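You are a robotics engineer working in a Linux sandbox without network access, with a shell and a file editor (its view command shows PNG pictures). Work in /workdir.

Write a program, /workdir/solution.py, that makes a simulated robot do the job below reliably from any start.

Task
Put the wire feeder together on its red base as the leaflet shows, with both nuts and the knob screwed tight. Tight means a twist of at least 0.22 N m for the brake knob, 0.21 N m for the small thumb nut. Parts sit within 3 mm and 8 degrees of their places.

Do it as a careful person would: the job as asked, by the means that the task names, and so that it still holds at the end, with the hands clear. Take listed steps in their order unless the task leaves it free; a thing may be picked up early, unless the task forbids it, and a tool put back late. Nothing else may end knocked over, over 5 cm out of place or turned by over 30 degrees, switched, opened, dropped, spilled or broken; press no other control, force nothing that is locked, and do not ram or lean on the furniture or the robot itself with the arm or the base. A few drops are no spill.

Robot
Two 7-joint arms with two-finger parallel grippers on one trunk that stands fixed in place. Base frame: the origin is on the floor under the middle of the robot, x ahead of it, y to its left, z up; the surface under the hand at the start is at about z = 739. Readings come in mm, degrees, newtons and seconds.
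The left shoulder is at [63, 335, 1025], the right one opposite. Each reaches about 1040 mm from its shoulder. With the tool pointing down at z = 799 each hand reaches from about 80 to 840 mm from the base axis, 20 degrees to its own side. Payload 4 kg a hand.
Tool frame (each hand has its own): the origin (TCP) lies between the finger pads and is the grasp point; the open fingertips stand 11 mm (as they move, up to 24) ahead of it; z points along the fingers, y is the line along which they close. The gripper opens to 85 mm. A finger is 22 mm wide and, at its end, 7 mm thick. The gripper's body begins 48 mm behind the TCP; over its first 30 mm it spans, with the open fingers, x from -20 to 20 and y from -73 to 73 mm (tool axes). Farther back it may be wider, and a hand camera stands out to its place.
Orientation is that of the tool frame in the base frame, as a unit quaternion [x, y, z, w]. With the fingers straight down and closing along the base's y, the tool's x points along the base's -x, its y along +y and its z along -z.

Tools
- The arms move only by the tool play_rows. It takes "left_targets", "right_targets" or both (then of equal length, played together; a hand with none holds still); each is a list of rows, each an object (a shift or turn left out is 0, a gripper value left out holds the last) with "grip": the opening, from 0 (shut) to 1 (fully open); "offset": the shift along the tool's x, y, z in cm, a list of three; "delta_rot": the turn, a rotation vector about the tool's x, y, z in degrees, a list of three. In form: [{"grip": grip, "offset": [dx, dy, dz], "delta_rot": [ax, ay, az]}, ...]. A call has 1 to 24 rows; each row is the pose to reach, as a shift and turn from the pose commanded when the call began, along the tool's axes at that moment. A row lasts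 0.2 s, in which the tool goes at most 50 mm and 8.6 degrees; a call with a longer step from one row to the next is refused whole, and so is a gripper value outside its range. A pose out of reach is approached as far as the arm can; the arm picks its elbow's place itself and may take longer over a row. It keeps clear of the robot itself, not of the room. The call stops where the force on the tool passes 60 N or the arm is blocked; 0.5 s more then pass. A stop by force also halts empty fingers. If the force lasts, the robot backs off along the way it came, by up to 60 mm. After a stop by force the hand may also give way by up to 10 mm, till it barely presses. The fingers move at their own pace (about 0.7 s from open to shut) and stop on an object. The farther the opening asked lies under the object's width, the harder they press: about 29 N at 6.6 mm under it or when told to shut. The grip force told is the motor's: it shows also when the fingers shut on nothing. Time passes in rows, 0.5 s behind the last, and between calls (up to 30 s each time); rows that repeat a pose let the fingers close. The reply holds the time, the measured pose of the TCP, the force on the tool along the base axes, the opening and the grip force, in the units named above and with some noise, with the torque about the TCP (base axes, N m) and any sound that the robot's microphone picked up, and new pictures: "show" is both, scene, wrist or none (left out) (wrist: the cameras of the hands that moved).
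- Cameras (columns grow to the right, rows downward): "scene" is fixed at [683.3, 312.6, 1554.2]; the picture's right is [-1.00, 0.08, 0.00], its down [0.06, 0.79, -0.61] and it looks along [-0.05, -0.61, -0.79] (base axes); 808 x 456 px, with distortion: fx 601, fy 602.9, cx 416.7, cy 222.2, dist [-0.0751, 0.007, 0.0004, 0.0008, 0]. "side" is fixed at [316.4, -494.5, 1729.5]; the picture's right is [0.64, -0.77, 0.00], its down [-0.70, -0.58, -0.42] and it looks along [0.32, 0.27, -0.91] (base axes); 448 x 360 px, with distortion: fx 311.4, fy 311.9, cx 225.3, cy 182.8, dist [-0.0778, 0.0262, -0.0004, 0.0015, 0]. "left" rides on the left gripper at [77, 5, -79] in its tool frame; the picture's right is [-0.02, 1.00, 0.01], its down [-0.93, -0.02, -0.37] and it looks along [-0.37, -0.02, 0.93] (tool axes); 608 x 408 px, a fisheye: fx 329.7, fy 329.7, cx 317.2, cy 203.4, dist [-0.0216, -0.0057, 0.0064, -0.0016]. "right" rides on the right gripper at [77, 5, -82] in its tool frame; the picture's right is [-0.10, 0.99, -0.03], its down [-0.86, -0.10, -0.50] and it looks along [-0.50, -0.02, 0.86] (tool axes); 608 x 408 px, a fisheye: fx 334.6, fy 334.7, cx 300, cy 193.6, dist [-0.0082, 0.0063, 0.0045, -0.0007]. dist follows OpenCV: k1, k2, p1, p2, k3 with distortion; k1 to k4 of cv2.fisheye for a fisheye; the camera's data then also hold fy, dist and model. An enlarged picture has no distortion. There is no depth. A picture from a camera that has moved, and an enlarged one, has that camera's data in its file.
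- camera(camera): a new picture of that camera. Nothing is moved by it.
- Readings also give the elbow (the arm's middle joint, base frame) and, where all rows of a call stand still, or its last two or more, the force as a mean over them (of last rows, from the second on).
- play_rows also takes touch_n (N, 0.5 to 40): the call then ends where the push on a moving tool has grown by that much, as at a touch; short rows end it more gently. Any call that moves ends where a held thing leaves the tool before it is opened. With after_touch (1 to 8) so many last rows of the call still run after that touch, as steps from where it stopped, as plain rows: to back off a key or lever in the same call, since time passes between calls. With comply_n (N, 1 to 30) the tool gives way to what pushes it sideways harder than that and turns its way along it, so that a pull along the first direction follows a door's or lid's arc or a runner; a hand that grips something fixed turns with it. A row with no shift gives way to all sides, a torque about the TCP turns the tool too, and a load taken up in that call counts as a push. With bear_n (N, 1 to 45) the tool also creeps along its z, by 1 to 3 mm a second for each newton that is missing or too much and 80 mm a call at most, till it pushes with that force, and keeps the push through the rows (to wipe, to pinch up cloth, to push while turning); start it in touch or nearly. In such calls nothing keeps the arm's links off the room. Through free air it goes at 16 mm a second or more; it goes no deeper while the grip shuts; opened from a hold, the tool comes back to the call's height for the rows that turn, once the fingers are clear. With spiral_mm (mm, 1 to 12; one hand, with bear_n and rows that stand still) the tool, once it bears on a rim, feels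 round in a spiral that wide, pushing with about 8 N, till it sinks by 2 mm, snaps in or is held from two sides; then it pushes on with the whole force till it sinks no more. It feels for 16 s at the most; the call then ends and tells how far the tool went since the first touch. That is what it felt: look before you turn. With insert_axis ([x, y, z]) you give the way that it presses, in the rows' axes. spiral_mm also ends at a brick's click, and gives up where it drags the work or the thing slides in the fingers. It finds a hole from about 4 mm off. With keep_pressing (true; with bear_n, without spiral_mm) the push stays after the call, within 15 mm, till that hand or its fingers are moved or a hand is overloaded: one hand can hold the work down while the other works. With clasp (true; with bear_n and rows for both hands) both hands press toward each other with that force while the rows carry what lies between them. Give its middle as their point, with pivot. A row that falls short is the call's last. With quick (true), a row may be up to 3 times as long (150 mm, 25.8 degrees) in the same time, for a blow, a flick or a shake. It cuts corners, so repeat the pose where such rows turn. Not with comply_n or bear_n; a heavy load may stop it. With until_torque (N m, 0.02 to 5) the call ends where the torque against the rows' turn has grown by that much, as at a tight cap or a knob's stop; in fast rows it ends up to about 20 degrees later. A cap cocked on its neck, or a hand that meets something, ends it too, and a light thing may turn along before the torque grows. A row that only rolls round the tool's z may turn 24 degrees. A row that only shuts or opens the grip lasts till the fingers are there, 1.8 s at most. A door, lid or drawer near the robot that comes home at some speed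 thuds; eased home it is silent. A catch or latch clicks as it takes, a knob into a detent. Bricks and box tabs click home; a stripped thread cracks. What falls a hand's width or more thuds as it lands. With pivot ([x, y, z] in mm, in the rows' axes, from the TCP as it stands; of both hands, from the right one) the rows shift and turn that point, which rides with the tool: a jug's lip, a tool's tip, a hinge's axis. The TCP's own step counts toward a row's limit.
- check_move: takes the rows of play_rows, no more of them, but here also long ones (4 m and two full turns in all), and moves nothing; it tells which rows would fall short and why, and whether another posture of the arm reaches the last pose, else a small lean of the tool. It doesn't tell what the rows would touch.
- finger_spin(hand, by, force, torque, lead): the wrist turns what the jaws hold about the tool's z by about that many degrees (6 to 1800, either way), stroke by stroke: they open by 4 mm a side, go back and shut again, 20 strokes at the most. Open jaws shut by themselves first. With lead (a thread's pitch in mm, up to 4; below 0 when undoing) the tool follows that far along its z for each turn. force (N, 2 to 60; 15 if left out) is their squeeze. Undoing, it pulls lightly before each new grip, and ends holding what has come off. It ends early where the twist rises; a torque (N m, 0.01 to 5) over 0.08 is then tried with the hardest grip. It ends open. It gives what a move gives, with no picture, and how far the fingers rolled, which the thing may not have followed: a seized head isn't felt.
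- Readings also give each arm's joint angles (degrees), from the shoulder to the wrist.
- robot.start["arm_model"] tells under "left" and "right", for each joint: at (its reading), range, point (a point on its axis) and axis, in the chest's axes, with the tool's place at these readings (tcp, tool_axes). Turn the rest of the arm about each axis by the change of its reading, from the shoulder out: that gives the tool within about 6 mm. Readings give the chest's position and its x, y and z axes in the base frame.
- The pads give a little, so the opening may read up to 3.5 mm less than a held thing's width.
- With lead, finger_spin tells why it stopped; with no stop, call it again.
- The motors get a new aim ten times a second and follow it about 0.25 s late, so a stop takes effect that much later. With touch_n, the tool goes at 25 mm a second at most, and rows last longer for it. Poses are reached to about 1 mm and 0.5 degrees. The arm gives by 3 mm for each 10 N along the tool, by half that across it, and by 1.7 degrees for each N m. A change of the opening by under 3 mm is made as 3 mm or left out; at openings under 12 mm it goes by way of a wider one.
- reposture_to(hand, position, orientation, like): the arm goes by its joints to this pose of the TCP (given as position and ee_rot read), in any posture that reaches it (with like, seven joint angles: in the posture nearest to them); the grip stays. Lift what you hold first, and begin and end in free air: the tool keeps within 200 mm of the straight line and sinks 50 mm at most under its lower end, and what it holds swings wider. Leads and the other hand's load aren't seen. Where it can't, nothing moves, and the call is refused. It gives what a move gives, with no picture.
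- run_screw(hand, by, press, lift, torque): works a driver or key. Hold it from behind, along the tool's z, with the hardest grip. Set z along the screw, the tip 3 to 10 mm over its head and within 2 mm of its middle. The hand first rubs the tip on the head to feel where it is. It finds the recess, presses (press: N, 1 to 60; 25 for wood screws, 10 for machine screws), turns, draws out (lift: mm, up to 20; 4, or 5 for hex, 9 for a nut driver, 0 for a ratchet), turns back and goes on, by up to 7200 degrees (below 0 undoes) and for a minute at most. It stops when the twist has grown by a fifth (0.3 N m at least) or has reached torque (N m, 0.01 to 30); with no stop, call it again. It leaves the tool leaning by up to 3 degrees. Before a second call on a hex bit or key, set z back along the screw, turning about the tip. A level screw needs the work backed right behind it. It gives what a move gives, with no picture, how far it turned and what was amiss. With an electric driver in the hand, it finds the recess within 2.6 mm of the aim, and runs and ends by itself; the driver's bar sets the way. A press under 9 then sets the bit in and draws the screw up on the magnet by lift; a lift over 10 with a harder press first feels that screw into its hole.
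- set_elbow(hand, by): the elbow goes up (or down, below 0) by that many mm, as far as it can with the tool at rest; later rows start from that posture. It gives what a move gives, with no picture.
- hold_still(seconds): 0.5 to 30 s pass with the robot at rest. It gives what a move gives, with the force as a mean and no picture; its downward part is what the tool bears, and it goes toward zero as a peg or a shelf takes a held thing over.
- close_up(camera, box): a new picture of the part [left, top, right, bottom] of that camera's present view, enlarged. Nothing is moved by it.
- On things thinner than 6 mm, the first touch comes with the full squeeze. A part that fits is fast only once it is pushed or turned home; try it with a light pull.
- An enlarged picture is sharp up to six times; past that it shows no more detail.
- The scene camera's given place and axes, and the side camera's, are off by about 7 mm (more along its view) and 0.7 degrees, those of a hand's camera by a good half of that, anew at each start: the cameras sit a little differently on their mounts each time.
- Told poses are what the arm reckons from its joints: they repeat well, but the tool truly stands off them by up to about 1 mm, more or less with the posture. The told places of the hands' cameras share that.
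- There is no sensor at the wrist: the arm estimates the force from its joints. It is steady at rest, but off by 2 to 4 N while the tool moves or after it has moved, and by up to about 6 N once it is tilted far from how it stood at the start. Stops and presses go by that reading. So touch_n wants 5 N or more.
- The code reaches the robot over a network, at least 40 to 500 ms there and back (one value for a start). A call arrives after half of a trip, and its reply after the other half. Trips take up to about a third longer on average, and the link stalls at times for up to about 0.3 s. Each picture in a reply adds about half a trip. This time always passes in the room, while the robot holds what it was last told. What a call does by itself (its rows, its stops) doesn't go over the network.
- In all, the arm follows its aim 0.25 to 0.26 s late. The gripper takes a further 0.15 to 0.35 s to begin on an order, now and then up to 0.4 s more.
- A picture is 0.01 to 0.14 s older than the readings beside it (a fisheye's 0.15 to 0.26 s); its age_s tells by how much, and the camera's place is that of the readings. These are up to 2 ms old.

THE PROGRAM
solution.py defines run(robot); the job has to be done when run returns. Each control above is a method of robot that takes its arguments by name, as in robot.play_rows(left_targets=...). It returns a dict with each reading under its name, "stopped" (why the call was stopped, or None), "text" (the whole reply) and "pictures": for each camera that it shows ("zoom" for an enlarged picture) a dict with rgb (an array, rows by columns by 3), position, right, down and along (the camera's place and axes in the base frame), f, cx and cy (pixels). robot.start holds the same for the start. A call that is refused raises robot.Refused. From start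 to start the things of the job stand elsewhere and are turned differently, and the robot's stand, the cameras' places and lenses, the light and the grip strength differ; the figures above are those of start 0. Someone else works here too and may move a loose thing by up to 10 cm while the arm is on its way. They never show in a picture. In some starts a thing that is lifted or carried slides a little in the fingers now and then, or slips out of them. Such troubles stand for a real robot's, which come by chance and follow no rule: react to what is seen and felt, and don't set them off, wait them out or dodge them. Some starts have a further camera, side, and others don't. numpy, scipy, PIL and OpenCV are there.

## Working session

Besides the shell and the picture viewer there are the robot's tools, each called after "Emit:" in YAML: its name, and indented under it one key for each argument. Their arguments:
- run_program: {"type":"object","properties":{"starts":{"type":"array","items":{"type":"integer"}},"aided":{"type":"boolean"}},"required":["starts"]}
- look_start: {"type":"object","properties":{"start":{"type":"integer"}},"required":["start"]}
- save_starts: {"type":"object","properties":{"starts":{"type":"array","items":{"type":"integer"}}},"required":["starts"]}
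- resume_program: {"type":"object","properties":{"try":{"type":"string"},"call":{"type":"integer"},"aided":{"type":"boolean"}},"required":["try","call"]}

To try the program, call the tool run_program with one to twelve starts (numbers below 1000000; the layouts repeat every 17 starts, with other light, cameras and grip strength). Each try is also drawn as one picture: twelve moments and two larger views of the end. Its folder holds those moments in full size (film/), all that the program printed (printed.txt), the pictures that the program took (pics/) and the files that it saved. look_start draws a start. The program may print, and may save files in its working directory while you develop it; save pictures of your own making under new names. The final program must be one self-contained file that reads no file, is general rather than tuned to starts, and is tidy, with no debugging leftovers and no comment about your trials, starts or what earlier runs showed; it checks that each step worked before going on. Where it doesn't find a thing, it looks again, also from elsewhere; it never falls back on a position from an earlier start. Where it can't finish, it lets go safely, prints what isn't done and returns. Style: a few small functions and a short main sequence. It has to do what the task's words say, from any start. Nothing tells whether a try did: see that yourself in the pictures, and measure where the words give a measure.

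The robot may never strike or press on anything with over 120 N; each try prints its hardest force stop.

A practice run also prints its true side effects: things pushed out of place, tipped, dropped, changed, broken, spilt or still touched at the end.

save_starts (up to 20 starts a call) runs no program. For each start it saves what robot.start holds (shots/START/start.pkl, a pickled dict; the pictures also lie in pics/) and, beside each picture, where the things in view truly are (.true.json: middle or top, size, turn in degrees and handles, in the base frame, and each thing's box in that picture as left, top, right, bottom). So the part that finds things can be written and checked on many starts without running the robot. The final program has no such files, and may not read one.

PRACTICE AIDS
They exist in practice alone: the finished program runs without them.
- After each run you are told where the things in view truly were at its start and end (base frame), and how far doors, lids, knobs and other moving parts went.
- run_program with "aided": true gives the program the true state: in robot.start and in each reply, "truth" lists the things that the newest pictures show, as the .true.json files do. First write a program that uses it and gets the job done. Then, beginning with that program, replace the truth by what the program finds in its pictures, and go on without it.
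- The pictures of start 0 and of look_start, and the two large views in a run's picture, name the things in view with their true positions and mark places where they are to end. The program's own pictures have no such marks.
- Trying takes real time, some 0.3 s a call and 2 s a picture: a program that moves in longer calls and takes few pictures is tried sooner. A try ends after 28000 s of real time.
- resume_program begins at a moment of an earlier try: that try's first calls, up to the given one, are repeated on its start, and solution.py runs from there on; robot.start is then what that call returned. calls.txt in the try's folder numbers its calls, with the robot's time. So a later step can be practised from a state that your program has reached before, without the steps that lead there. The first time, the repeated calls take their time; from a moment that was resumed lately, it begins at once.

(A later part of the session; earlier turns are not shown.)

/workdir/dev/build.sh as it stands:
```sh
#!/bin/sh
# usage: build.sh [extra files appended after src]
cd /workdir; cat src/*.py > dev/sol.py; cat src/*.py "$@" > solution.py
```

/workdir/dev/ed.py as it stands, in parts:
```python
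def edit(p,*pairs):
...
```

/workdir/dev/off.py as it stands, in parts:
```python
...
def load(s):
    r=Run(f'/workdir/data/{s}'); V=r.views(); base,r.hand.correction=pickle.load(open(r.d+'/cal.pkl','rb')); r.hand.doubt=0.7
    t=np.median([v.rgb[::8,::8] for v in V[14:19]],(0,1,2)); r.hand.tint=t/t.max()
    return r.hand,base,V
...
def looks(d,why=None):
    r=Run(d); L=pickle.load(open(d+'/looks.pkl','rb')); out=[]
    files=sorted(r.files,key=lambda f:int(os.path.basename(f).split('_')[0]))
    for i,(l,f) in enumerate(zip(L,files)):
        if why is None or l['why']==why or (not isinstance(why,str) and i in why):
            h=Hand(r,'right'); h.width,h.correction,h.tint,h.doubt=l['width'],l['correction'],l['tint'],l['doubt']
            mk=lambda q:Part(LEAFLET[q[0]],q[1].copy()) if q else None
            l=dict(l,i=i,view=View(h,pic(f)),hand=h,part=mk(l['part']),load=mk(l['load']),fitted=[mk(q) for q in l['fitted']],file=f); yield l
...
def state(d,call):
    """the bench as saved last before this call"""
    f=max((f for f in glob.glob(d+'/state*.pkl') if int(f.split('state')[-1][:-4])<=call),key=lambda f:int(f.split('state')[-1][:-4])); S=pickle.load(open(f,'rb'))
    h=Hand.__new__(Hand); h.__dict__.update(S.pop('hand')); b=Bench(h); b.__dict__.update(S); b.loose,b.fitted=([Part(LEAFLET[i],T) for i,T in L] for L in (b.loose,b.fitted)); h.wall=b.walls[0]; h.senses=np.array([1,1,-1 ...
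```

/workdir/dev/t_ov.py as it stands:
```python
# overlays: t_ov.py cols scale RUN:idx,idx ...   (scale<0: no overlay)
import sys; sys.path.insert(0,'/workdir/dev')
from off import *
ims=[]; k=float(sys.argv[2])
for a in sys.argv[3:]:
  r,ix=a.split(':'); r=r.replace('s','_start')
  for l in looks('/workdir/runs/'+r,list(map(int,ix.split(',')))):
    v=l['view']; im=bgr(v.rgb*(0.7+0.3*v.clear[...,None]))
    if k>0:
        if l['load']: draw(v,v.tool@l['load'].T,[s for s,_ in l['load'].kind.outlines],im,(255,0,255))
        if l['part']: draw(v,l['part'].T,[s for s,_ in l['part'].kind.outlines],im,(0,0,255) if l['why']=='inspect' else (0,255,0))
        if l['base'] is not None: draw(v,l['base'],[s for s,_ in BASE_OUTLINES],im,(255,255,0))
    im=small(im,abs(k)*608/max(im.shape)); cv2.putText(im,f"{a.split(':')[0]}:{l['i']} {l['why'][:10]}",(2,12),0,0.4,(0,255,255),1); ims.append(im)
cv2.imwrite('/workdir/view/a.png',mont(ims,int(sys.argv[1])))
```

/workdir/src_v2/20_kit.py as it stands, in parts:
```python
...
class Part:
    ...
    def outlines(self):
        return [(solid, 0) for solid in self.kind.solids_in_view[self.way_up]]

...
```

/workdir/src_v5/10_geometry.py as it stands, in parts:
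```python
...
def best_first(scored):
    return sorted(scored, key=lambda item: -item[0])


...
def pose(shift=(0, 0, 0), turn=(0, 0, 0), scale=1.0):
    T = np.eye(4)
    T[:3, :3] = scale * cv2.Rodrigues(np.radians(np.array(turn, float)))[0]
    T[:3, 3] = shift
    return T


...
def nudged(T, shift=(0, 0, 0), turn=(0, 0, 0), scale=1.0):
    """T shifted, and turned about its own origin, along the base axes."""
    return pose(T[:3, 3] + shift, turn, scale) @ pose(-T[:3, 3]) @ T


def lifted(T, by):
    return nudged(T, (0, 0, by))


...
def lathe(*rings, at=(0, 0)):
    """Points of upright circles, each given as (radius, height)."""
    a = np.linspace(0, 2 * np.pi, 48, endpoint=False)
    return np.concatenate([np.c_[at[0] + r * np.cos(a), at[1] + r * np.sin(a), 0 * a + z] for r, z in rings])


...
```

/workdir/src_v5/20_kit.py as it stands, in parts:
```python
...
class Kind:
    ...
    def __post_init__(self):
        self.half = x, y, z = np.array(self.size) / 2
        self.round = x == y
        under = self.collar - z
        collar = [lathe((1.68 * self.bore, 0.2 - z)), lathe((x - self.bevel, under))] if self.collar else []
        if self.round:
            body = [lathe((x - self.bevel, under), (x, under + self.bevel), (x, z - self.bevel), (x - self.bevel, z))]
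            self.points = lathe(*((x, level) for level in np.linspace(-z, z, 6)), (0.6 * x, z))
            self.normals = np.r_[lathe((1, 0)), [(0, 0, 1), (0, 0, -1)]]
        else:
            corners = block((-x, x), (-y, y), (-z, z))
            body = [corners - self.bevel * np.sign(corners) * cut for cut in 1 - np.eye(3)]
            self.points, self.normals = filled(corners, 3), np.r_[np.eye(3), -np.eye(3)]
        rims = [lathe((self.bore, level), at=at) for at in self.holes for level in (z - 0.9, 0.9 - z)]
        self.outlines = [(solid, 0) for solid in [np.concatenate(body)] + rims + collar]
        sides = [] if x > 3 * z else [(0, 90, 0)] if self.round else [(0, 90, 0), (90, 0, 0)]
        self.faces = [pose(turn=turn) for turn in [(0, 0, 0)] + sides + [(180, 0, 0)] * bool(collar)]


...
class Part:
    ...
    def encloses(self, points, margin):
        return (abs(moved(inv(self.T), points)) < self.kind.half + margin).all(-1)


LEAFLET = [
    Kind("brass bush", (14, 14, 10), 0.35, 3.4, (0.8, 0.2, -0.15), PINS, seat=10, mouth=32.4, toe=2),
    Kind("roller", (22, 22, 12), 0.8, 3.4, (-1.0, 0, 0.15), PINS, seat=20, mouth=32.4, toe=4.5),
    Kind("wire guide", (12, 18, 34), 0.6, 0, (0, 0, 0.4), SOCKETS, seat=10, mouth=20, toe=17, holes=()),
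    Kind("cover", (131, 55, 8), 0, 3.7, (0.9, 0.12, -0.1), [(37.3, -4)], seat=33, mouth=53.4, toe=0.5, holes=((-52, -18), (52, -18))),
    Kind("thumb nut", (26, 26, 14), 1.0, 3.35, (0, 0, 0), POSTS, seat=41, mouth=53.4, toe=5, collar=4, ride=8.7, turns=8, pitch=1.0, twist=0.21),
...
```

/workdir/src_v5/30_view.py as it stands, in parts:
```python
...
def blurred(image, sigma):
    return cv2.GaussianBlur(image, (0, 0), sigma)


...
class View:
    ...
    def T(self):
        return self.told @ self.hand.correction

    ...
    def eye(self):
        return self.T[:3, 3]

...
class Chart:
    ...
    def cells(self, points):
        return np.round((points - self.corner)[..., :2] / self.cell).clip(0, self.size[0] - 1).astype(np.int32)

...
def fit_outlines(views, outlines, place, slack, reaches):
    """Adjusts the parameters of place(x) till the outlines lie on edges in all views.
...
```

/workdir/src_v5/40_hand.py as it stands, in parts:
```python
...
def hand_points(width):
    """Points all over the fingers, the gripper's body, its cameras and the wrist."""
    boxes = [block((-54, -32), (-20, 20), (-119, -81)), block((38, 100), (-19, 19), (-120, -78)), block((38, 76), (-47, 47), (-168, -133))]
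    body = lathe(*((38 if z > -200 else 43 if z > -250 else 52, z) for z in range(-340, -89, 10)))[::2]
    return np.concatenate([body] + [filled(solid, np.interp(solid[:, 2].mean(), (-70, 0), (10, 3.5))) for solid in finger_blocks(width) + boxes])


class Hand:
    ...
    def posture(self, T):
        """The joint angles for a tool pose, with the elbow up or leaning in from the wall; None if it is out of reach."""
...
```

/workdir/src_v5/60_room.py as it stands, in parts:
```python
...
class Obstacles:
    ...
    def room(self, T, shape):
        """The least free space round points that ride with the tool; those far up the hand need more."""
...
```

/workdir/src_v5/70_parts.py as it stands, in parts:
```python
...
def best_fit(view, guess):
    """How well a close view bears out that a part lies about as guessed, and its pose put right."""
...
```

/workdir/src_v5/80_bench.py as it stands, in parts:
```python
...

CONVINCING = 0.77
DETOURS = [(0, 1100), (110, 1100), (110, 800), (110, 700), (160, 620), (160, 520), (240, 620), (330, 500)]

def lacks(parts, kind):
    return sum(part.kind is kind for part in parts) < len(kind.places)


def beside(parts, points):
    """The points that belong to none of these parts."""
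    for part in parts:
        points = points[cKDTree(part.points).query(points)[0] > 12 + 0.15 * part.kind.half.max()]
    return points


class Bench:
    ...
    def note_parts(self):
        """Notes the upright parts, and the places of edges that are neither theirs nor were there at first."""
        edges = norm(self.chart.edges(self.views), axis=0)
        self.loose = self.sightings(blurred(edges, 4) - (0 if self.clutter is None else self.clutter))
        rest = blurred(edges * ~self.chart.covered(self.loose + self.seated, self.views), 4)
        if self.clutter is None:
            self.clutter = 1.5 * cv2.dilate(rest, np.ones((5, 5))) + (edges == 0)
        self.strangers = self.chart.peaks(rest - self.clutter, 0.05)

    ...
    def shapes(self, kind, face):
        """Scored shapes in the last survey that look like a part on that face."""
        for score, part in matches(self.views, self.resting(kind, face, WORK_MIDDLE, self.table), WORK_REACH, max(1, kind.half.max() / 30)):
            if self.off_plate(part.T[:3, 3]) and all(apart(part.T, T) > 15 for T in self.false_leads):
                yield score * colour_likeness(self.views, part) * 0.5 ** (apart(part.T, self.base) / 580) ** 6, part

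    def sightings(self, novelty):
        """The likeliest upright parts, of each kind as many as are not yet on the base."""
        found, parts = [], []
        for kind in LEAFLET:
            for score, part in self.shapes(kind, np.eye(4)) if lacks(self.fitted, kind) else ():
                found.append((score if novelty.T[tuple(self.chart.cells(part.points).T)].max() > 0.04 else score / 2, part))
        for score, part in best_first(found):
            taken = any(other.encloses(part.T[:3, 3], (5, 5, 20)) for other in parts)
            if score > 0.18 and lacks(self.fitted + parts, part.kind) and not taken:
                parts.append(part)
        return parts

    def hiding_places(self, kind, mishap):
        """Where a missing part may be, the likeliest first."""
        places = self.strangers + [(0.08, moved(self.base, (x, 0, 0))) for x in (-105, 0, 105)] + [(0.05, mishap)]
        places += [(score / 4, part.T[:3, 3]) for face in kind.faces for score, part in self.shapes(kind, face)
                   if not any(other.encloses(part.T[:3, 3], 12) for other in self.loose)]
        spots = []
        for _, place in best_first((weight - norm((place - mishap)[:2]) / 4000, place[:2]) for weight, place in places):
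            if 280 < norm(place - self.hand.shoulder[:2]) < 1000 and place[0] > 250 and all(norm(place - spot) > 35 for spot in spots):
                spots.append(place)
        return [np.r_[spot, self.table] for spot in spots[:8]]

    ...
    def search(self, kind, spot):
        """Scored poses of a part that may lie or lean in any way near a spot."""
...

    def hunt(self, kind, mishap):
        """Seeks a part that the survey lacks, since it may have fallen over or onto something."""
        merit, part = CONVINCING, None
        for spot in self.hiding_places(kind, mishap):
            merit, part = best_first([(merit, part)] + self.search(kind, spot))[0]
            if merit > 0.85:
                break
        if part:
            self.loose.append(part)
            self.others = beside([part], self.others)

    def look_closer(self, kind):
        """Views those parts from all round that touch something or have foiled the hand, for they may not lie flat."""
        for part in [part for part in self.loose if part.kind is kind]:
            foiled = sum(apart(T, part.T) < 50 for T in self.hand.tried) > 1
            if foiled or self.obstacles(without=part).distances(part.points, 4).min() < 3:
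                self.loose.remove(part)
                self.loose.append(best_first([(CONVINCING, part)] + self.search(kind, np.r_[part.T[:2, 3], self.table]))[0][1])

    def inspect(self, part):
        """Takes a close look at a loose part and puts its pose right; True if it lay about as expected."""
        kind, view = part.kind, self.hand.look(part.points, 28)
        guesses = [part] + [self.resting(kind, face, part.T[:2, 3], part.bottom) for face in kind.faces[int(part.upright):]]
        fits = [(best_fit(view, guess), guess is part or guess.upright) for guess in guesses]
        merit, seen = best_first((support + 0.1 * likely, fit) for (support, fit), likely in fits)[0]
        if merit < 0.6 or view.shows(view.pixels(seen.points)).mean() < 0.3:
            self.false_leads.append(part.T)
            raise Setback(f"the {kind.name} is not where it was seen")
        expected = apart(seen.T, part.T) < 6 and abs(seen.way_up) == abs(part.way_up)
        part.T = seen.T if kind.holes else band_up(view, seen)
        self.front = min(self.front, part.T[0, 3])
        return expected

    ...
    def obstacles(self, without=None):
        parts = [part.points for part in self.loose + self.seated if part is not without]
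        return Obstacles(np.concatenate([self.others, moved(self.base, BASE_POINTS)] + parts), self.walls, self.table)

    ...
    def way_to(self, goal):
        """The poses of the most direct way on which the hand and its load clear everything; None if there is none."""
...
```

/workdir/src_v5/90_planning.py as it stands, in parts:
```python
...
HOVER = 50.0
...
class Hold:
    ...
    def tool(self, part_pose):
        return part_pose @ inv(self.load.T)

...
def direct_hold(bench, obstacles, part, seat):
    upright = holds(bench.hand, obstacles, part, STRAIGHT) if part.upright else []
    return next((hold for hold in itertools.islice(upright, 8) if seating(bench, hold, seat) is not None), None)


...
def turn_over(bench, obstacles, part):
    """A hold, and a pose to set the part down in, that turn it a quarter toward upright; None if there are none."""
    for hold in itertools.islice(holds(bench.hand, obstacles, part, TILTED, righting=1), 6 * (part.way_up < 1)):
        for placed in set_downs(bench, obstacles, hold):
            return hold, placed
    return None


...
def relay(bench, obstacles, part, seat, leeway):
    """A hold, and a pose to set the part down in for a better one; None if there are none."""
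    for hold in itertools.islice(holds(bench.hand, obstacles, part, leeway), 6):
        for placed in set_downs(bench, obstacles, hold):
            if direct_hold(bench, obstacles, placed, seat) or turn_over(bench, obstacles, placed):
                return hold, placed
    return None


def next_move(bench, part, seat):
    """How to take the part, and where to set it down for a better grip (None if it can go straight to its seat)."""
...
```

```bash
cd /workdir && python3 - <<'E'
import sys; sys.path.insert(0,'dev')
from ed import edit
edit('src/80_bench.py',
(('''    def sightings(self, novelty):''','''    def hiding_places('''),
'''    def sightings(self, novelty):
        """Scored upright parts of the kinds that are not yet all on the base."""
        for kind in LEAFLET:
            for score, part in self.shapes(kind, np.eye(4)) if lacks(self.fitted, kind) else ():
                yield score if novelty.T[tuple(self.chart.cells(part.points).T)].max() > 0.04 else score / 2, part

    def adopt(self, found, least, margin=0):
        """Notes the likeliest of these scored parts as loose, of each kind as many as are lacking."""
        for score, part in best_first(found):
            taken = any(other.encloses(part.T[:3, 3], margin) for other in self.loose)
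            if score > least and lacks(self.fitted + self.loose, part.kind) and not taken:
                self.loose.append(part)

'''),
('''        self.loose = self.sightings(blurred(edges, 4) - (0 if self.clutter is None else self.clutter))
''','''        self.loose = []
        self.adopt(self.sightings(blurred(edges, 4) - (0 if self.clutter is None else self.clutter)), 0.18, (5, 5, 20))
'''),
(('''    def hunt(self, kind, mishap):''','''    def look_closer('''),
'''    def hunt(self, kind, mishap):
        """Seeks the parts that the survey lacks, since they may have fallen over or onto something."""
        found = []
        for spot in self.hiding_places(kind, mishap):
            if lacks(self.fitted + self.loose, kind):
                found += self.search(kind, spot)
                self.adopt(found, CERTAIN)
        self.adopt(found, CONVINCING)

'''),
('CONVINCING = 0.77\n','CONVINCING, CERTAIN = 0.77, 0.85\n'))
E
dev/build.sh dev/dbg.py; cat > /tmp/b.py <<'E'
import sys; sys.path.insert(0,'dev')
from off import *
d='/workdir/runs/047_start112'
b=state(d,363); h=b.hand
g=[p for p in b.loose if p.kind is LEAFLET[3]][0]
L=list(looks(d,[82]))[0]; g.T=best_fit(L['view'],L['part'])[1].T
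seat=pose((37.3,-4,37))
hold,st=next_move(b,g,seat); print(hold.width,(st.T-g.T)[:2,3])
h.aim=h.T=lifted(hold.tool(st.T),48); h.joints=h.posture(h.aim); g.T=st.T; h.tried.append(hold.T)
hold,st=next_move(b,g,seat); goal=lifted(hold.T,HOVER); ob=b.obstacles()
print('open',hold.opening,'q',h.joints,h.posture(goal))
for w in (0,30,hold.opening):
    h.width=w; print(w,ob.room(h.aim,hand_points(round(w))),ob.room(goal,hand_points(round(w))),b.way_to(goal) and len(b.way_to(goal)),b.way_to(h.rest) and len(b.way_to(h.rest)))
E
python3 /tmp/b.py; grep -E "^c(36[5-9]|37[0-2]) " runs/047_start112/log.txt | cut -c1-110
```

```text
0 [-46.36  12.42]
open 66.96313770545214 q [-2.48 61.46  3.93 47.32 -3.64 71.31 59.19] [ -3.81  47.31   5.71 103.43  29.67 -14.55 -27.21]
0 13.0 12.910381208294613 6 1
30 13.0 13.0 6 1
66.96313770545214 13.0 13.0 None 1
c366 z82 .glide reach_down off [-0.14 0.58 -0.76] rot [-0.26 -0. 0.19] F [0.1, -0.8, 1.7] q3 13.7
c367 z82 .glide reach_down off [0.06 0.58 0.02] rot [-0.26 -0. 0.19] F [-0.2, -1.7, 2.1] q3 13.6
c368 z82 .glide slide off [0.36 0.38 1.62] rot [-0.2 -0.1 0.19] F [0.8, -0.1, 5.6] q3 13.6
c369 z82 .glide slide off [1.12 -0.85 1.52] rot [-0.31 -0.16 0.08] F [3.3, -1.2, 2.9] q3 12.9
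c370 z82 .glide slide off [-0.36 -0.01 0.02] rot [-0.26 -0. 0.19] F [-1.0, -1.2, 0.6] q3 12.8
c371 z82 SETBACK there is no free way for the hand [1. 0.94] [1. 0.02 0.02]
c372 z82 .glide level_to off [0.54 -0.11 0.3] rot [-0.26 -0. 0.19] F [-1.2, 1.1, -1.2] q3 14.4
```

```bash
cd /workdir && python3 - <<'E'
import sys; sys.path.insert(0,'dev')
from ed import edit
edit('src/80_bench.py',
('''        self.adopt(found, CONVINCING)
''','''        self.adopt(found, CONVINCING)
        self.others = beside([part for _, part in found if part in self.loose], self.others)
'''))
E
cat > /tmp/cfg.py <<'E'
_P = [0.25, 0.2, 0.4, 1, 0.5, 0.6, 0.5, 0.6, 0.7]; _HOW = ["base", "toss", "over"]
E
dev/build.sh dev/dbg.py dev/mess.py /tmp/cfg.py; OMP_NUM_THREADS=1 python3 dev/t_plan.py f 12 | cut -c1-200
```

```text
12 69 13s 15s | oller(670,-661)t0 l0 r3 p14 | cover(544,-214)t0 l0 r12 p8 | b nut(722,-204)t0 l0 r7 p14
```

Emit:
run_program:
  starts: [114,106,111]

```text
start 114: the program ran to its end; ended at 3161 s after 1595 calls; force stops 0; side effects: none; picture: runs/048_start114/film.png
truly, at the start (base frame, mm): feeder base middle [621.0, -289.0, 779.0], turned -107.0 degrees; cork brake ring middle [514.0, -336.0, 749.0], turned -32.0 degrees; feed spool middle [756.0, -158.0, 759.0], turned -20.0 degrees; wide pressure ring middle [527.0, -87.0, 749.0], turned 65.0 degrees; brass bush middle [476.0, -474.0, 749.0], turned 149.0 degrees; grooved roller middle [695.0, -565.0, 750.0], turned -90.0 degrees; brass bush middle [792.0, -631.0, 749.0], turned -127.0 degrees; grooved roller middle [670.0, -661.0, 750.0], turned 156.0 degrees; brass bush middle [716.0, -257.0, 749.0], turned 94.0 degrees; grooved roller middle [473.0, -378.0, 750.0], turned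 -118.0 degrees; brass bush middle [738.0, -13.0, 749.0], turned -6.0 degrees; grooved roller middle [652.0, -11.0, 750.0], turned 84.0 degrees; brass bush middle [452.0, -322.0, 749.0], turned -121.0 degrees; grooved roller middle [565.0, -622.0, 750.0], turned 96.0 degrees; wire guide middle [847.0, -142.0, 760.0], turned -88.0 degrees; wire guide middle [728.0, -347.0, 760.0], turned 157.0 degrees
truly, at the end (base frame, mm): feeder base middle [620.0, -287.0, 779.0], turned -107.0 degrees; cork brake ring middle [648.0, -201.0, 758.0], turned -8.0 degrees; feed spool middle [647.0, -201.0, 776.0], turned -92.0 degrees; wide pressure ring middle [648.0, -202.0, 795.0], turned 113.0 degrees; brass bush middle [605.0, -299.0, 759.0], turned -147.0 degrees; grooved roller middle [594.0, -335.0, 769.0], turned -12.0 degrees; brass bush middle [609.0, -360.0, 759.0], turned -142.0 degrees; grooved roller middle [609.0, -360.0, 769.0], turned 154.0 degrees; grooved roller middle [632.0, -288.0, 769.0], turned -122.0 degrees; brass bush middle [594.0, -336.0, 759.0], turned -21.0 degrees; grooved roller middle [620.0, -324.0, 769.0], turned -108.0 degrees; brass bush middle [632.0, -288.0, 759.0], turned 175.0 degrees; grooved roller middle [605.0, -299.0, 769.0], turned 56.0 degrees; wire guide middle [586.0, -397.0, 770.0], turned -107.0 degrees; wire guide middle [633.0, -245.0, 770.0], turned -107.0 degrees; roller cover middle [606.0, -319.0, 779.0], turned 73.0 degrees
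Setback: the arm was stopped: stopped (right hand): the held thing left the tool; the commanded pose is now the measured one.
Setback: mess.
Setback: mess.
Setback: mess.
Setback: mess.
Setback: the thumb nut is not in the fingers.
Setback: mess.
Setback: the arm was stopped: stopped (right hand): the held thing left the tool; the commanded pose is now the measured one.
Setback: mess.
Setback: mess.
The feeder is put together and tight.
fitted 19 calls 1591 time 3161.3 elbow 149

start 106: the program ran to its end; ended at 4693 s after 2200 calls; force stops 0; side effects: none; picture: runs/048_start106/film.png
truly, at the start (base frame, mm): feeder base middle [583.0, -213.0, 775.0], turned -86.0 degrees; cork brake ring middle [764.0, -63.0, 743.0], turned -76.0 degrees; feed spool middle [471.0, -150.0, 754.0], turned 105.0 degrees; wide pressure ring middle [550.0, -463.0, 743.0], turned 41.0 degrees; brass bush middle [740.0, -8.0, 744.0], turned -7.0 degrees; grooved roller middle [644.0, -499.0, 745.0], turned -29.0 degrees; brass bush middle [750.0, -624.0, 744.0], turned 50.0 degrees; grooved roller middle [684.0, -195.0, 745.0], turned 170.0 degrees; brass bush middle [630.0, -21.0, 744.0], turned -92.0 degrees; grooved roller middle [593.0, -500.0, 745.0], turned 91.0 degrees; brass bush middle [626.0, -457.0, 744.0], turned -116.0 degrees; grooved roller middle [557.0, 22.0, 745.0], turned -14.0 degrees; brass bush middle [388.0, -380.0, 744.0], turned 170.0 degrees; grooved roller middle [539.0, -409.0, 745.0], turned 167.0 degrees; wire guide middle [779.0, -22.0, 756.0], turned 71.0 degrees; wire guide middle [692.0, -42.0, 756.0], turned -26.0 degrees
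truly, at the end (base frame, mm): feeder base middle [583.0, -212.0, 775.0], turned -86.0 degrees; cork brake ring middle [576.0, -117.0, 753.0], turned -68.0 degrees; feed spool middle [576.0, -117.0, 773.0], turned -74.0 degrees; wide pressure ring middle [575.0, -118.0, 793.0], turned -160.0 degrees; brass bush middle [601.0, -290.0, 754.0], turned -5.0 degrees; grooved roller middle [598.0, -249.0, 765.0], turned -85.0 degrees; brass bush middle [576.0, -271.0, 754.0], turned 126.0 degrees; grooved roller middle [601.0, -290.0, 765.0], turned 136.0 degrees; brass bush middle [598.0, -250.0, 754.0], turned -116.0 degrees; grooved roller middle [573.0, -231.0, 765.0], turned -48.0 degrees; brass bush middle [572.0, -231.0, 754.0], turned -29.0 degrees; grooved roller middle [576.0, -271.0, 765.0], turned 29.0 degrees; brass bush middle [594.0, -209.0, 754.0], turned -174.0 degrees; grooved roller middle [594.0, -209.0, 765.0], turned -137.0 degrees; wire guide middle [592.0, -336.0, 766.0], turned -86.0 degrees; wire guide middle [579.0, -165.0, 766.0], turned -86.0 degrees
Setback: mess.
Setback: the hand cannot get at the roller.
Setback: the hand cannot get at the roller.
Setback: the hand cannot get at the roller.
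Setback: the hand cannot get at the roller.
Setback: the fingers met something over the roller.
Setback: mess.
Setback: mess.
Setback: mess.
Setback: no thumb nut is in sight.
Setback: no thumb nut is in sight.
Setback: the thumb nut is not in the fingers.
Setback: the spool lies badly in the fingers.
Setback: mess.
Setback: mess.
The feeder is put together and tight.
fitted 19 calls 2195 time 4693.2 elbow 170

start 111: the program ran to its end; ended at 3773 s after 1984 calls; force stops 0; side effects: none; picture: runs/048_start111/film.png
truly, at the start (base frame, mm): feeder base middle [624.0, -157.0, 769.0], turned -110.0 degrees; cork brake ring middle [770.0, 198.0, 737.0], turned 9.0 degrees; feed spool middle [495.0, 183.0, 748.0], turned -151.0 degrees; wide pressure ring middle [600.0, -421.0, 737.0], turned 39.0 degrees; brass bush middle [634.0, 140.0, 738.0], turned 26.0 degrees; grooved roller middle [690.0, 196.0, 739.0], turned 176.0 degrees; brass bush middle [796.0, -299.0, 738.0], turned -90.0 degrees; grooved roller middle [460.0, -396.0, 739.0], turned -104.0 degrees; brass bush middle [723.0, -371.0, 738.0], turned 15.0 degrees; grooved roller middle [769.0, -127.0, 739.0], turned 52.0 degrees; brass bush middle [788.0, -167.0, 738.0], turned 21.0 degrees; grooved roller middle [458.0, -282.0, 739.0], turned -70.0 degrees; brass bush middle [598.0, -377.0, 738.0], turned -148.0 degrees; grooved roller middle [672.0, -373.0, 739.0], turned 143.0 degrees; wire guide middle [463.0, 35.0, 750.0], turned -76.0 degrees; wire guide middle [574.0, 41.0, 750.0], turned 30.0 degrees
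truly, at the end (base frame, mm): feeder base middle [623.0, -157.0, 769.0], turned -111.0 degrees; cork brake ring middle [656.0, -69.0, 747.0], turned -9.0 degrees; feed spool middle [657.0, -69.0, 766.0], turned 39.0 degrees; wide pressure ring middle [656.0, -69.0, 786.0], turned 68.0 degrees; brass bush middle [593.0, -206.0, 748.0], turned -7.0 degrees; grooved roller middle [607.0, -233.0, 759.0], turned 82.0 degrees; brass bush middle [621.0, -196.0, 748.0], turned -83.0 degrees; grooved roller middle [607.0, -169.0, 759.0], turned -41.0 degrees; brass bush middle [607.0, -168.0, 748.0], turned 54.0 degrees; grooved roller middle [592.0, -206.0, 759.0], turned 90.0 degrees; brass bush middle [606.0, -232.0, 748.0], turned 17.0 degrees; grooved roller middle [635.0, -158.0, 759.0], turned -69.0 degrees; brass bush middle [635.0, -158.0, 748.0], turned -65.0 degrees; grooved roller middle [621.0, -195.0, 759.0], turned -126.0 degrees; wire guide middle [640.0, -113.0, 760.0], turned 69.0 degrees; wire guide middle [580.0, -269.0, 760.0], turned 69.0 degrees
Setback: mess.
Setback: the fingers did not get hold of the brass bush.
Setback: mess.
Setback: mess.
Setback: mess.
Setback: no good grip on the thumb nut.
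Setback: mess.
Setback: mess.
Setback: mess.
Setback: the brake knob lies badly in the fingers.
Setback: the brake knob lies badly in the fingers.
Setback: the brake knob lies badly in the fingers.
Setback: the brake knob lies badly in the fingers.
Setback: the brake knob lies badly in the fingers.
Setback: the brake knob lies badly in the fingers.
Setback: the brake knob lies badly in the fingers.
Setback: the brake knob lies badly in the fingers.
Setback: the brake knob lies badly in the fingers.
Giving up: the brake knob could not be fitted.
Not done: brake knob
fitted 18 calls 1984 time 3772.7 elbow 144
```

```bash
cd /workdir; for s in 111 106 114; do echo == $s; awk '/THUMB NUT/{p=1} /CORK RING/{p=0} /BRAKE KNOB/{p=1} p' runs/048_start$s/log.txt | grep -E "MESS [bto]|inspect|SETBACK|load d|search.*: 0.(7[7-9]|[89])" | sed 's/moved \[[^]]*\]//; s/inspect/i/; s/SETBACK the/SB/' | cut -d' ' -f2- | cut -c1-84 | head -$([ $s = 111 ] && echo 36 || echo 16); done
```

```text
== 111
z153 i [589.38 197.19]  up 1 sup [0.86 0.74] True
z154 i [607.21 60.03]  up 1 sup [0.87 0.77] True
z156 load d [-0. 0.41 0.73] [0. 0. -0.] sup [0.8 0.83] w -0.4 None
z158 MESS toss thumb nut
z159 i [842.56 -454.73]  up 1 sup [0.83 0.78] True
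z160 i [706.99 -269.9]  up 1 sup [0.88 0.77] True
z160 SETBACK mess [0.71 0.45 0.18 0.46] [0.53 0.12 0.27 0.14]
z175 i [802.6 -145.02]  up -1 sup [0.66 0.81 0.3 0.99] True
z176 i [467.25 -100.2]  up 0 sup [0.88 0.62 0.72 0.87] True
z177 i [561.62 -17.27]  up 0 sup [0.84 0.62 0.5 0.89] False
z178 i [561.7 -17.27]  up 0 sup [0.87 0.62 0.64 0.86] True
z179 i [524.85 -46.01]  up 0 sup [0.84 0.62 0.64 0.87] True
z180 i [555.67 -8.3]  up 0 sup [0.89 0.62 0.61 0.88] True
z181 i [527.72 -50.]  up 0 sup [0.84 0.62 0.55 0.85] True
z182 i [557.19 -10.09]  up 0 sup [0.84 0.62 0.55 0.87] True
z182 SETBACK no good grip on the thumb nut [0.33 0.02 0.15 0.4] [0.21 0.38 0.35 0.32
z197 i [557.27 -10.16]  up 0 sup [0.82 0.62 0.66 0.88] False
z198 i [557.13 -9.85]  up 0 sup [0.89 0.62 0.58 0.85] True
z199 i [538.02 -52.1]  up 0 sup [0.81 0.62 0.42 0.88] True
z200 i [608.1 48.47]  up 0 sup [0.88] True
z201 i [456.82 -100.48]  up 1 sup [0.89 0.84] True
z203 load d [-0. 0.48 -0.59] [0. -0. 0.] sup [0.95 0.88] w -0.4 None
z273 i [497.88 -130.16]  up 1 sup [0.97 0.95 0.03 0.67] True
z275 SB brake knob lies badly in the fingers [0.91] [0.61 0.22]
z290 i [517.81 -89.81]  up 1 sup [0.95 0.92 0.01 0.62] True
z292 SB brake knob lies badly in the fingers [0.86] [0.6 0.22]
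z307 i [507.11 -130.31]  up 1 sup [0.98 0.92 0.01 0.65] True
z309 SB brake knob lies badly in the fingers [0.91] [0.55 0.17]
z323 i [516.43 -90.52]  up 1 sup [0.96 0.98 0.03 0.6] True
z325 SB brake knob lies badly in the fingers [0.89] [0.65 0.27]
z339 i [496.91 -130.52]  up 1 sup [0.97 0.95 0.01 0.65] True
z341 SB brake knob lies badly in the fingers [0.86] [0.65 0.22]
z356 i [516.98 -90.22]  up 1 sup [0.96 0.32] True
z358 SB brake knob lies badly in the fingers [0.91] [0.62 0.29]
z373 i [497.46 -130.48]  up 1 sup [0.97 0.92 0.01 0.65] True
z375 SB brake knob lies badly in the fingers [0.89] [0.62 0.22]
== 106
z311 i [729.62 -480.25]  up 1 sup [0.89 0.73] True
z313 load d [0. 0.54 -0.25] [0. 0. -0.] sup [0.87 0.81] w -0.4 None
z315 SETBACK no thumb nut is in sight [0.98 0.42 0.98] [0.89 0.93]
z369 SETBACK no thumb nut is in sight [0.44 0.74] [0.52 0.85]
z388 search [480. -502.] 5 views: 0.98 [481. -516.] up -0.5 lean 91
z389 i [480.45 -515.21]  up 0 sup [0.82 0.98] True
z390 i [698.47 -460.27]  up 1 sup [0.92 0.73] True
z390 SB thumb nut is not in the fingers [0.66 0.3 0.2 0.47] [0.47 0.22 0.21 0.16]
z405 i [701.06 -458.64]  up 1 sup [0.85 0.71] True
z407 load d [0. 0.52 -0.25] [-0. -0. -0.] sup [0.95 0.71] w -0.0 None
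z486 i [655.55 -221.65]  up 0 sup [1. 0.69] True
z487 i [449.09 -88.68]  up 0 sup [0.97 0.77] True
z488 i [569.76 0.2]  up 1 sup [0.88 0.9] True
z490 load d [-0. 0.39 -0.88] [-0. 0. -0.] sup [0.98 0.99] w -0.4 None
== 114
z181 i [740.08 -240.89]  up -1 sup [0.83 0.87 0.45 0.99] True
z181 SB thumb nut is not in the fingers [0.83 0.87 0.45 0.99] [0.83 0.87 0.45 0.99]
z196 i [738.82 -241.06]  up -1 sup [0.79 0.83 0.47 0.99] True
z197 i [681.12 -99.03]  up 0 sup [0.94 0.7] True
z198 i [532.12 -199.26]  up 0 sup [0.96 0.98] True
z199 i [681.11 -100.11]  up 1 sup [0.92 0.69] True
z201 load d [0. -0.44 -0.91] [-0. -0. -0.] sup [0.97 0.88] w -0.6 None
z203 MESS base thumb nut
z204 i [780.16 -278.02]  up 1 sup [0.87 0.59] True
z205 i [731.76 -309.47]  up 1 sup [0.96 0.69] True
z205 SETBACK mess [0.88 0.39 0.19 0.56] [0.43 0.09 0.25 0.2]
z220 i [691.83 -362.65]  up -1 sup [0.8 0.91 0.49 0.99] True
z221 i [702.52 -504.63]  up 0 sup [0.94 0.94] True
z222 i [542.14 -479.7]  up 0 sup [0.86 0.94] True
z222 SB arm was stopped: stopped (right hand): the held thing left the tool; the com
z237 i [590.5 -505.81]  up 1 sup [0.94 0.72] True
```

```bash
cd /workdir && python3 dev/t_ov.py 4 -0.55 048s111:273,275,176,178,179,200 047s111:$(grep -A4 "BRAKE KNOB" runs/047_start111/log.txt | grep inspect | head -1 | cut -d' ' -f2 | tr -d z),$(grep "load d" runs/047_start111/log.txt | tail -1 | cut -d' ' -f2 | tr -d z); grep -E "^c[0-9]+ z27[3-5] " runs/048_start111/log.txt | cut -c1-120 | head -12
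```

```text
c1451 z273 inspect [497.88 -130.16] moved [2.88 -0.16] up 1 sup [0.97 0.95 0.03 0.67] True
c1451 z273 take tilt 0 bank 0 open 14.0 q [25. 45. 0. 99. 0. 36. -2.]
c1452 z273 .glide reach_down off [-0.18 -0.04 -0.11] rot [0.09 0.14 -0.03] F [3.4, 1.5, 0.0] q3 -0.5
c1453 z273 .glide reach_down off [-0.38 0.06 -0.38] rot [0.09 0.14 -0.03] F [0.9, 0.9, -0.5] q3 -0.5
c1455 z273 .glide take off [0.12 -0.34 0.42] rot [0.11 0.02 -0.03] F [1.3, 0.4, -0.2] q3 -0.6
c1460 z274 base d [0.32 -0.29] -0.02 sup [0.91] True
c1462 z275 SETBACK the brake knob lies badly in the fingers [0.91] [0.61 0.22]
c1462 z275 TAKE AGAIN False
c1463 z275 .glide level_to off [0.04 0.06 0.1] rot [0.01 0.16 -0.19] F [1.3, 0.8, -0.7] q3 -0.1
c1463 z275 set_down [516.82 -90. 740.39] 1
c1465 z275 .glide set_down off [-0.22 -0.1 -0.18] rot [0.14 -0.08 0.19] F [3.3, 1.5, 0.6] q3 -0.2
c1466 z275 .glide set_down off [0.38 0.2 0.42] rot [0.14 -0.08 0.19] F [1.5, 0.8, 0.3] q3 -0.2
```

View /workdir/view/a.png

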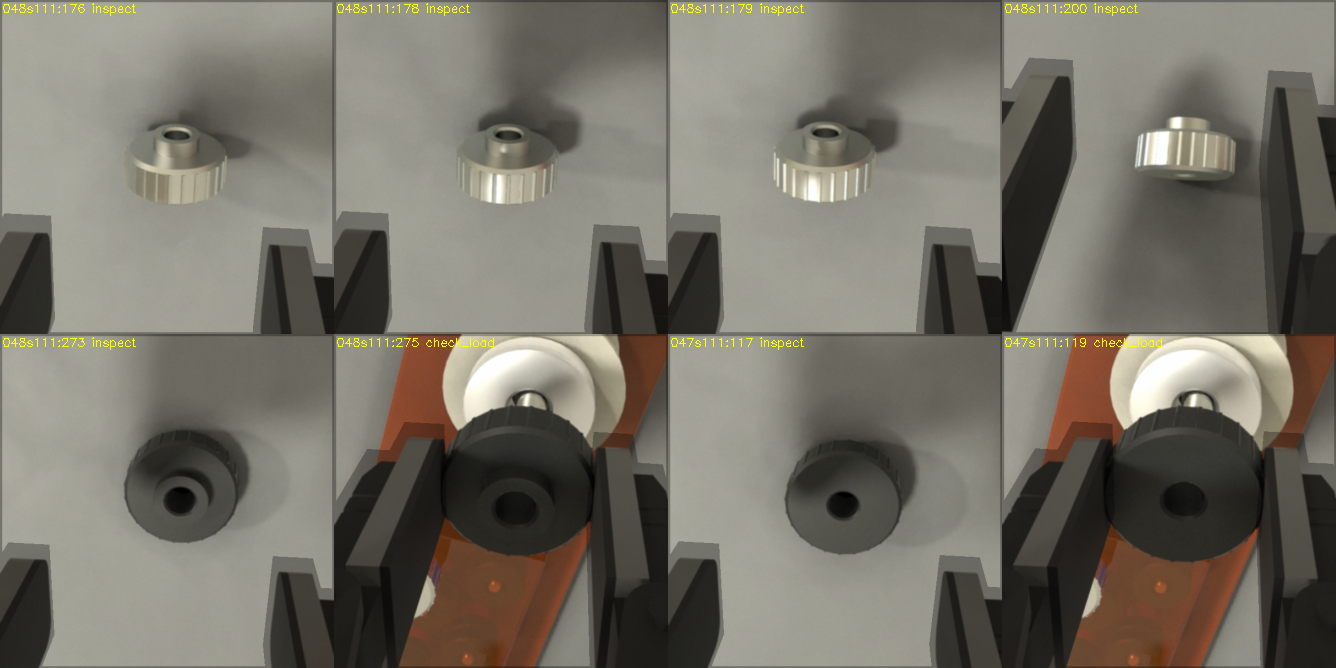

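```bash
cd /workdir && grep -E "^c[0-9]+ z(17[5-9]|199|200) " runs/048_start111/log.txt | grep -E "take|set_down \[" | grep -v glide | cut -d' ' -f2- | cut -c1-70; cat > /tmp/c.py <<'E'
import sys; sys.path.insert(0,'dev')
from off import *
for d,ix in (('048_start111',[273,290,356,175]),('048_start114',[181,220])):
    for l in looks('/workdir/runs/'+d,ix):
        p,v=l['part'],l['view']; k=p.kind; s=norm(p.T[:3,0])
        g=Part(k,pose((*p.T[:2,3],l['base'][2,3]+k.half[2]*s),(180,0,0),s)); f=best_fit(v,g)[1]
        rr=np.arange(4.4,6.5,0.3) if k.half[0]<15 else np.arange(6.8,8.9,0.3)
        print(k.name,l['i'],*(f"{r:.1f}:{fit_outlines([v],k.outlines[:3]+[(lathe((r,0.2-k.half[2])),0)]+k.outlines[4:],lambda x:nudged(f.T,(*x,0)),(2,2),(6,4))[1][2]:.2f}" for r in rr))
E
python3 /tmp/c.py
```

```text
z175 take tilt 48 bank 0 open 14.0 q [13. 60. 0. 90. 10. -18. -7.]
z175 set_down [466.98 -100. 746.36] 0
z176 take tilt 0 bank 0 open 14.0 q [29. 43. -0. 102. 0. 35. 20.]
z176 set_down [556.98 -10. 746.36] 0
z178 take tilt 0 bank 0 open 14.0 q [32. 54. 0. 73. 0. 52. 1.]
z178 set_down [526.98 -50. 746.36] 0
z179 take tilt 0 bank 0 open 14.0 q [31. 50. -0. 85. 0. 46. -0.]
z179 set_down [556.98 -10. 746.36] 0
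z199 take tilt 0 bank 0 open 14.0 q [30. 50. 0. 83. -0. 47. 1.]
z199 set_down [606.98 50. 746.36] 0
z200 take tilt 48 bank 0 open 14.0 q [35. 54. 0. 112. 0. -34. -0.]
z200 set_down [456.98 -100. 741.53] 1
thumb nut 175 4.4:0.43 4.7:0.01 5.0:0.01 5.3:0.01 5.6:0.22 5.9:0.49 6.2:0.48
brake knob 273 6.8:0.03 7.1:0.03 7.4:0.01 7.7:0.51 8.0:0.61 8.3:0.62 8.6:0.10 8.9:0.13
brake knob 290 6.8:0.03 7.1:0.03 7.4:0.01 7.7:0.51 8.0:0.61 8.3:0.62 8.6:0.04 8.9:0.08
brake knob 356 6.8:0.01 7.1:0.01 7.4:0.01 7.7:0.49 8.0:0.56 8.3:0.55 8.6:0.01 8.9:0.08
thumb nut 181 4.4:0.43 4.7:0.01 5.0:0.01 5.3:0.01 5.6:0.41 5.9:0.51 6.2:0.49
thumb nut 220 4.4:0.40 4.7:0.01 5.0:0.01 5.3:0.01 5.6:0.41 5.9:0.51 6.2:0.51
```

```bash
cd /workdir && python3 - <<'E'
import sys; sys.path.insert(0,'dev')
from ed import edit
edit('src/90_planning.py',
('''            if direct_hold(bench, obstacles, placed, seat) or turn_over(bench, obstacles, placed):
''','''            thereabouts = [Part(part.kind, nudged(placed.T, (x, 0, 0))) for x in (-12, 12)]
            if all(direct_hold(bench, obstacles, near, seat) or turn_over(bench, obstacles, near) for near in thereabouts):
'''))
E
dev/build.sh dev/dbg.py; cat > /tmp/c.py <<'E'
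import sys,re; sys.path.insert(0,'dev')
from off import *
cv2.setNumThreads(1)
DOWN=[l for d,ix in (('048_start111',[273,290,307,356,175]),('048_start114',[181,196,220])) for l in looks('/workdir/runs/'+d,ix)]
UP=[]
for d in sorted(glob.glob('/workdir/runs/04[2367]_*')):
    L=pickle.load(open(d+'/looks.pkl','rb')); ok={int(m) for m in re.findall(r' z(\d+) inspect .* up 1 sup .*True',open(d+'/log.txt').read())}
    UP+=list(looks(d,[i for i,l in enumerate(L) if i in ok and l['why']=='inspect' and l['part'][0] in (4,8)]))
def sc(l,t):
    p=l['part']; k=p.kind; s=norm(p.T[:3,0]); return best_fit(l['view'],Part(k,pose((*p.T[:2,3],l['base'][2,3]+k.half[2]*s),(t,0,0),s)))[0]
for l in DOWN+UP: l['u']=sc(l,0)
for name,f in (('old',lambda k:(1.68*k.bore,0.2)),('r,1',lambda k:(0.465*k.half[0],1)),('r,.5',lambda k:(0.465*k.half[0],.5)),('r-.5,.5',lambda k:(0.465*k.half[0]-.5,.5)),('r-1,0',lambda k:(0.465*k.half[0]-1,0.01))):
    for k in (LEAFLET[4],LEAFLET[8]):
        r,z=f(k); k.outlines[3]=(lathe((r,z-k.half[2])),0)
        a,b=([sc(l,180)-l['u'] for l in S if l['part'].kind is k] for S in (DOWN,UP))
        print(name,k.name,'down',np.sort(a),'up',len(b),np.sort(b)[-3:])
E
python3 /tmp/c.py
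```

```text
old thumb nut down [0.15 0.17 0.2  0.2 ] up 76 [-0.22 -0.22 -0.21]
old brake knob down [-0.    0.05  0.05  0.08] up 35 [-0.4  -0.21 -0.2 ]
r,1 thumb nut down [0.09 0.13 0.16 0.27] up 76 [-0.23 -0.22 -0.22]
r,1 brake knob down [0.14 0.19 0.19 0.22] up 35 [-0.41 -0.21 -0.2 ]
r,.5 thumb nut down [0.15 0.18 0.21 0.26] up 76 [-0.24 -0.23 -0.21]
r,.5 brake knob down [0.14 0.19 0.21 0.22] up 35 [-0.4  -0.19 -0.19]
r-.5,.5 thumb nut down [0.13 0.15 0.19 0.2 ] up 76 [-0.23 -0.21 -0.2 ]
r-.5,.5 brake knob down [0.01 0.05 0.06 0.07] up 35 [-0.41 -0.22 -0.19]
r-1,0 thumb nut down [0.03 0.05 0.09 0.14] up 76 [-0.23 -0.19 -0.15]
r-1,0 brake knob down [-0.    0.05  0.05  0.08] up 35 [-0.39 -0.22 -0.2 ]
```

```bash
cd /workdir && python3 - <<'E'
import sys; sys.path.insert(0,'dev')
from ed import edit
edit('src/20_kit.py',('lathe((1.68 * self.bore, 0.2 - z))','lathe((0.465 * x, 0.5 - z))'))
edit('src/80_bench.py',('guess is part or guess.upright)','guess is part or guess.way_up != 0)'))
E
dev/build.sh dev/dbg.py; dev/both.sh dev/t_plan.py c | grep -E "FAIL|WRONG|Error|DRAG" | cut -c1-160; c=$(ls runs/048_start111 | grep -oE "state14[0-4][0-9]" | tail -1 | tr -d state); echo $c; python3 dev/resume.py 048_start111 $c 99; grep -c REFUSED runs/048_start111/log.txt
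```

```text
3 71 28s 0s | cover(782,-44)t15 l0 r13 DRAG168 | cover(717,112)t15 l0 r13 DRAG156 | spool(741,314)t42 l0 r13 p14 |  knob(804,331)t60 l0 r13 p14
10 67 14s 0s | cover(775,-408)t0 l0 r13 DRAG36 | cover(742,-394)t42 l0 r13 p14
13 67 17s 0s | spool(961,-98)t42 l0 r5 DRAG180
1447
0
```

```bash
cd /workdir && sed -n '1445,1452p' runs/048_start111/calls.txt
```

```text
1445 2830.1 s reposture_to
1446 2831.3 s hold_still
1447 2831.5 s close_up
1448 2839.5 s play_rows
1449 2846.0 s reposture_to
1450 2847.2 s hold_still
1451 2847.4 s close_up
1452 2850.6 s play_rows
```

Emit:
resume_program:
  try: "048_start111"
  call: 1447

```text
start 111: the program ran to its end; ended at 3243 s after 165 calls; force stops 0; side effects: none; picture: runs/049_start111/film.png
truly, at the start (base frame, mm): feeder base middle [624.0, -157.0, 769.0], turned -110.0 degrees; cork brake ring middle [770.0, 198.0, 737.0], turned 9.0 degrees; feed spool middle [495.0, 183.0, 748.0], turned -151.0 degrees; wide pressure ring middle [600.0, -421.0, 737.0], turned 39.0 degrees; brass bush middle [634.0, 140.0, 738.0], turned 26.0 degrees; grooved roller middle [690.0, 196.0, 739.0], turned 176.0 degrees; brass bush middle [796.0, -299.0, 738.0], turned -90.0 degrees; grooved roller middle [460.0, -396.0, 739.0], turned -104.0 degrees; brass bush middle [723.0, -371.0, 738.0], turned 15.0 degrees; grooved roller middle [769.0, -127.0, 739.0], turned 52.0 degrees; brass bush middle [788.0, -167.0, 738.0], turned 21.0 degrees; grooved roller middle [458.0, -282.0, 739.0], turned -70.0 degrees; brass bush middle [598.0, -377.0, 738.0], turned -148.0 degrees; grooved roller middle [672.0, -373.0, 739.0], turned 143.0 degrees; wire guide middle [463.0, 35.0, 750.0], turned -76.0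 degrees; wire guide middle [574.0, 41.0, 750.0], turned 30.0 degrees
truly, at the end (base frame, mm): feeder base middle [623.0, -157.0, 769.0], turned -111.0 degrees; cork brake ring middle [656.0, -69.0, 747.0], turned -9.0 degrees; feed spool middle [657.0, -69.0, 766.0], turned 39.0 degrees; wide pressure ring middle [656.0, -69.0, 786.0], turned 68.0 degrees; brass bush middle [593.0, -206.0, 748.0], turned -7.0 degrees; grooved roller middle [607.0, -233.0, 759.0], turned 82.0 degrees; brass bush middle [621.0, -195.0, 748.0], turned -83.0 degrees; grooved roller middle [607.0, -168.0, 759.0], turned -41.0 degrees; brass bush middle [606.0, -168.0, 748.0], turned 54.0 degrees; grooved roller middle [592.0, -206.0, 759.0], turned 90.0 degrees; brass bush middle [606.0, -232.0, 748.0], turned 17.0 degrees; grooved roller middle [635.0, -158.0, 759.0], turned -69.0 degrees; brass bush middle [635.0, -158.0, 748.0], turned -65.0 degrees; grooved roller middle [621.0, -195.0, 759.0], turned -126.0 degrees; wire guide middle [640.0, -113.0, 760.0], turned 69.0 degrees; wire guide middle [580.0, -269.0, 760.0], turned 69.0 degrees
True
fitted 19 calls 1610 time 3242.8 elbow 239
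```

```bash
cd /workdir && grep -E "inspect|screwed|height|SETBACK" runs/049_start111/log.txt | cut -c1-100; cp -r src src_v6; dev/build.sh && cmp solution.py dev/sol.py && python3 -c "import solution" && md5sum solution.py && tail -3 solution.py | cut -c1-80
```

```text
c1451 z0 inspect [495.96 -130.97] moved [0.96 -0.97] up -1 sup [0.98 0.95 0.62 0.63] True
c1470 z1 inspect [557.77 36.26] moved [0.95 -3.74] up 0 sup [0.86 0.6] True
c1483 z2 inspect [465.18 -56.22] moved [-1.64 3.78] up 0 sup [0.98 0.83] True
c1499 z3 inspect [606.42 59.86] moved [-0.4 -0.14] up 1 sup [0.91 0.89] True
c1602 z5 screwed True calls 9 grip 24.0
c1608 z7 height 1.02 sup [0.94 0.74] True
7c4cc554c90d245239ccbcc2b3a970ed  solution.py
        print(f"Giving up: {setback}.")
    withdraw(bench)
    print("Not done: " + ", ".join(kind.name for kind, _ in not_done) if not_don
```

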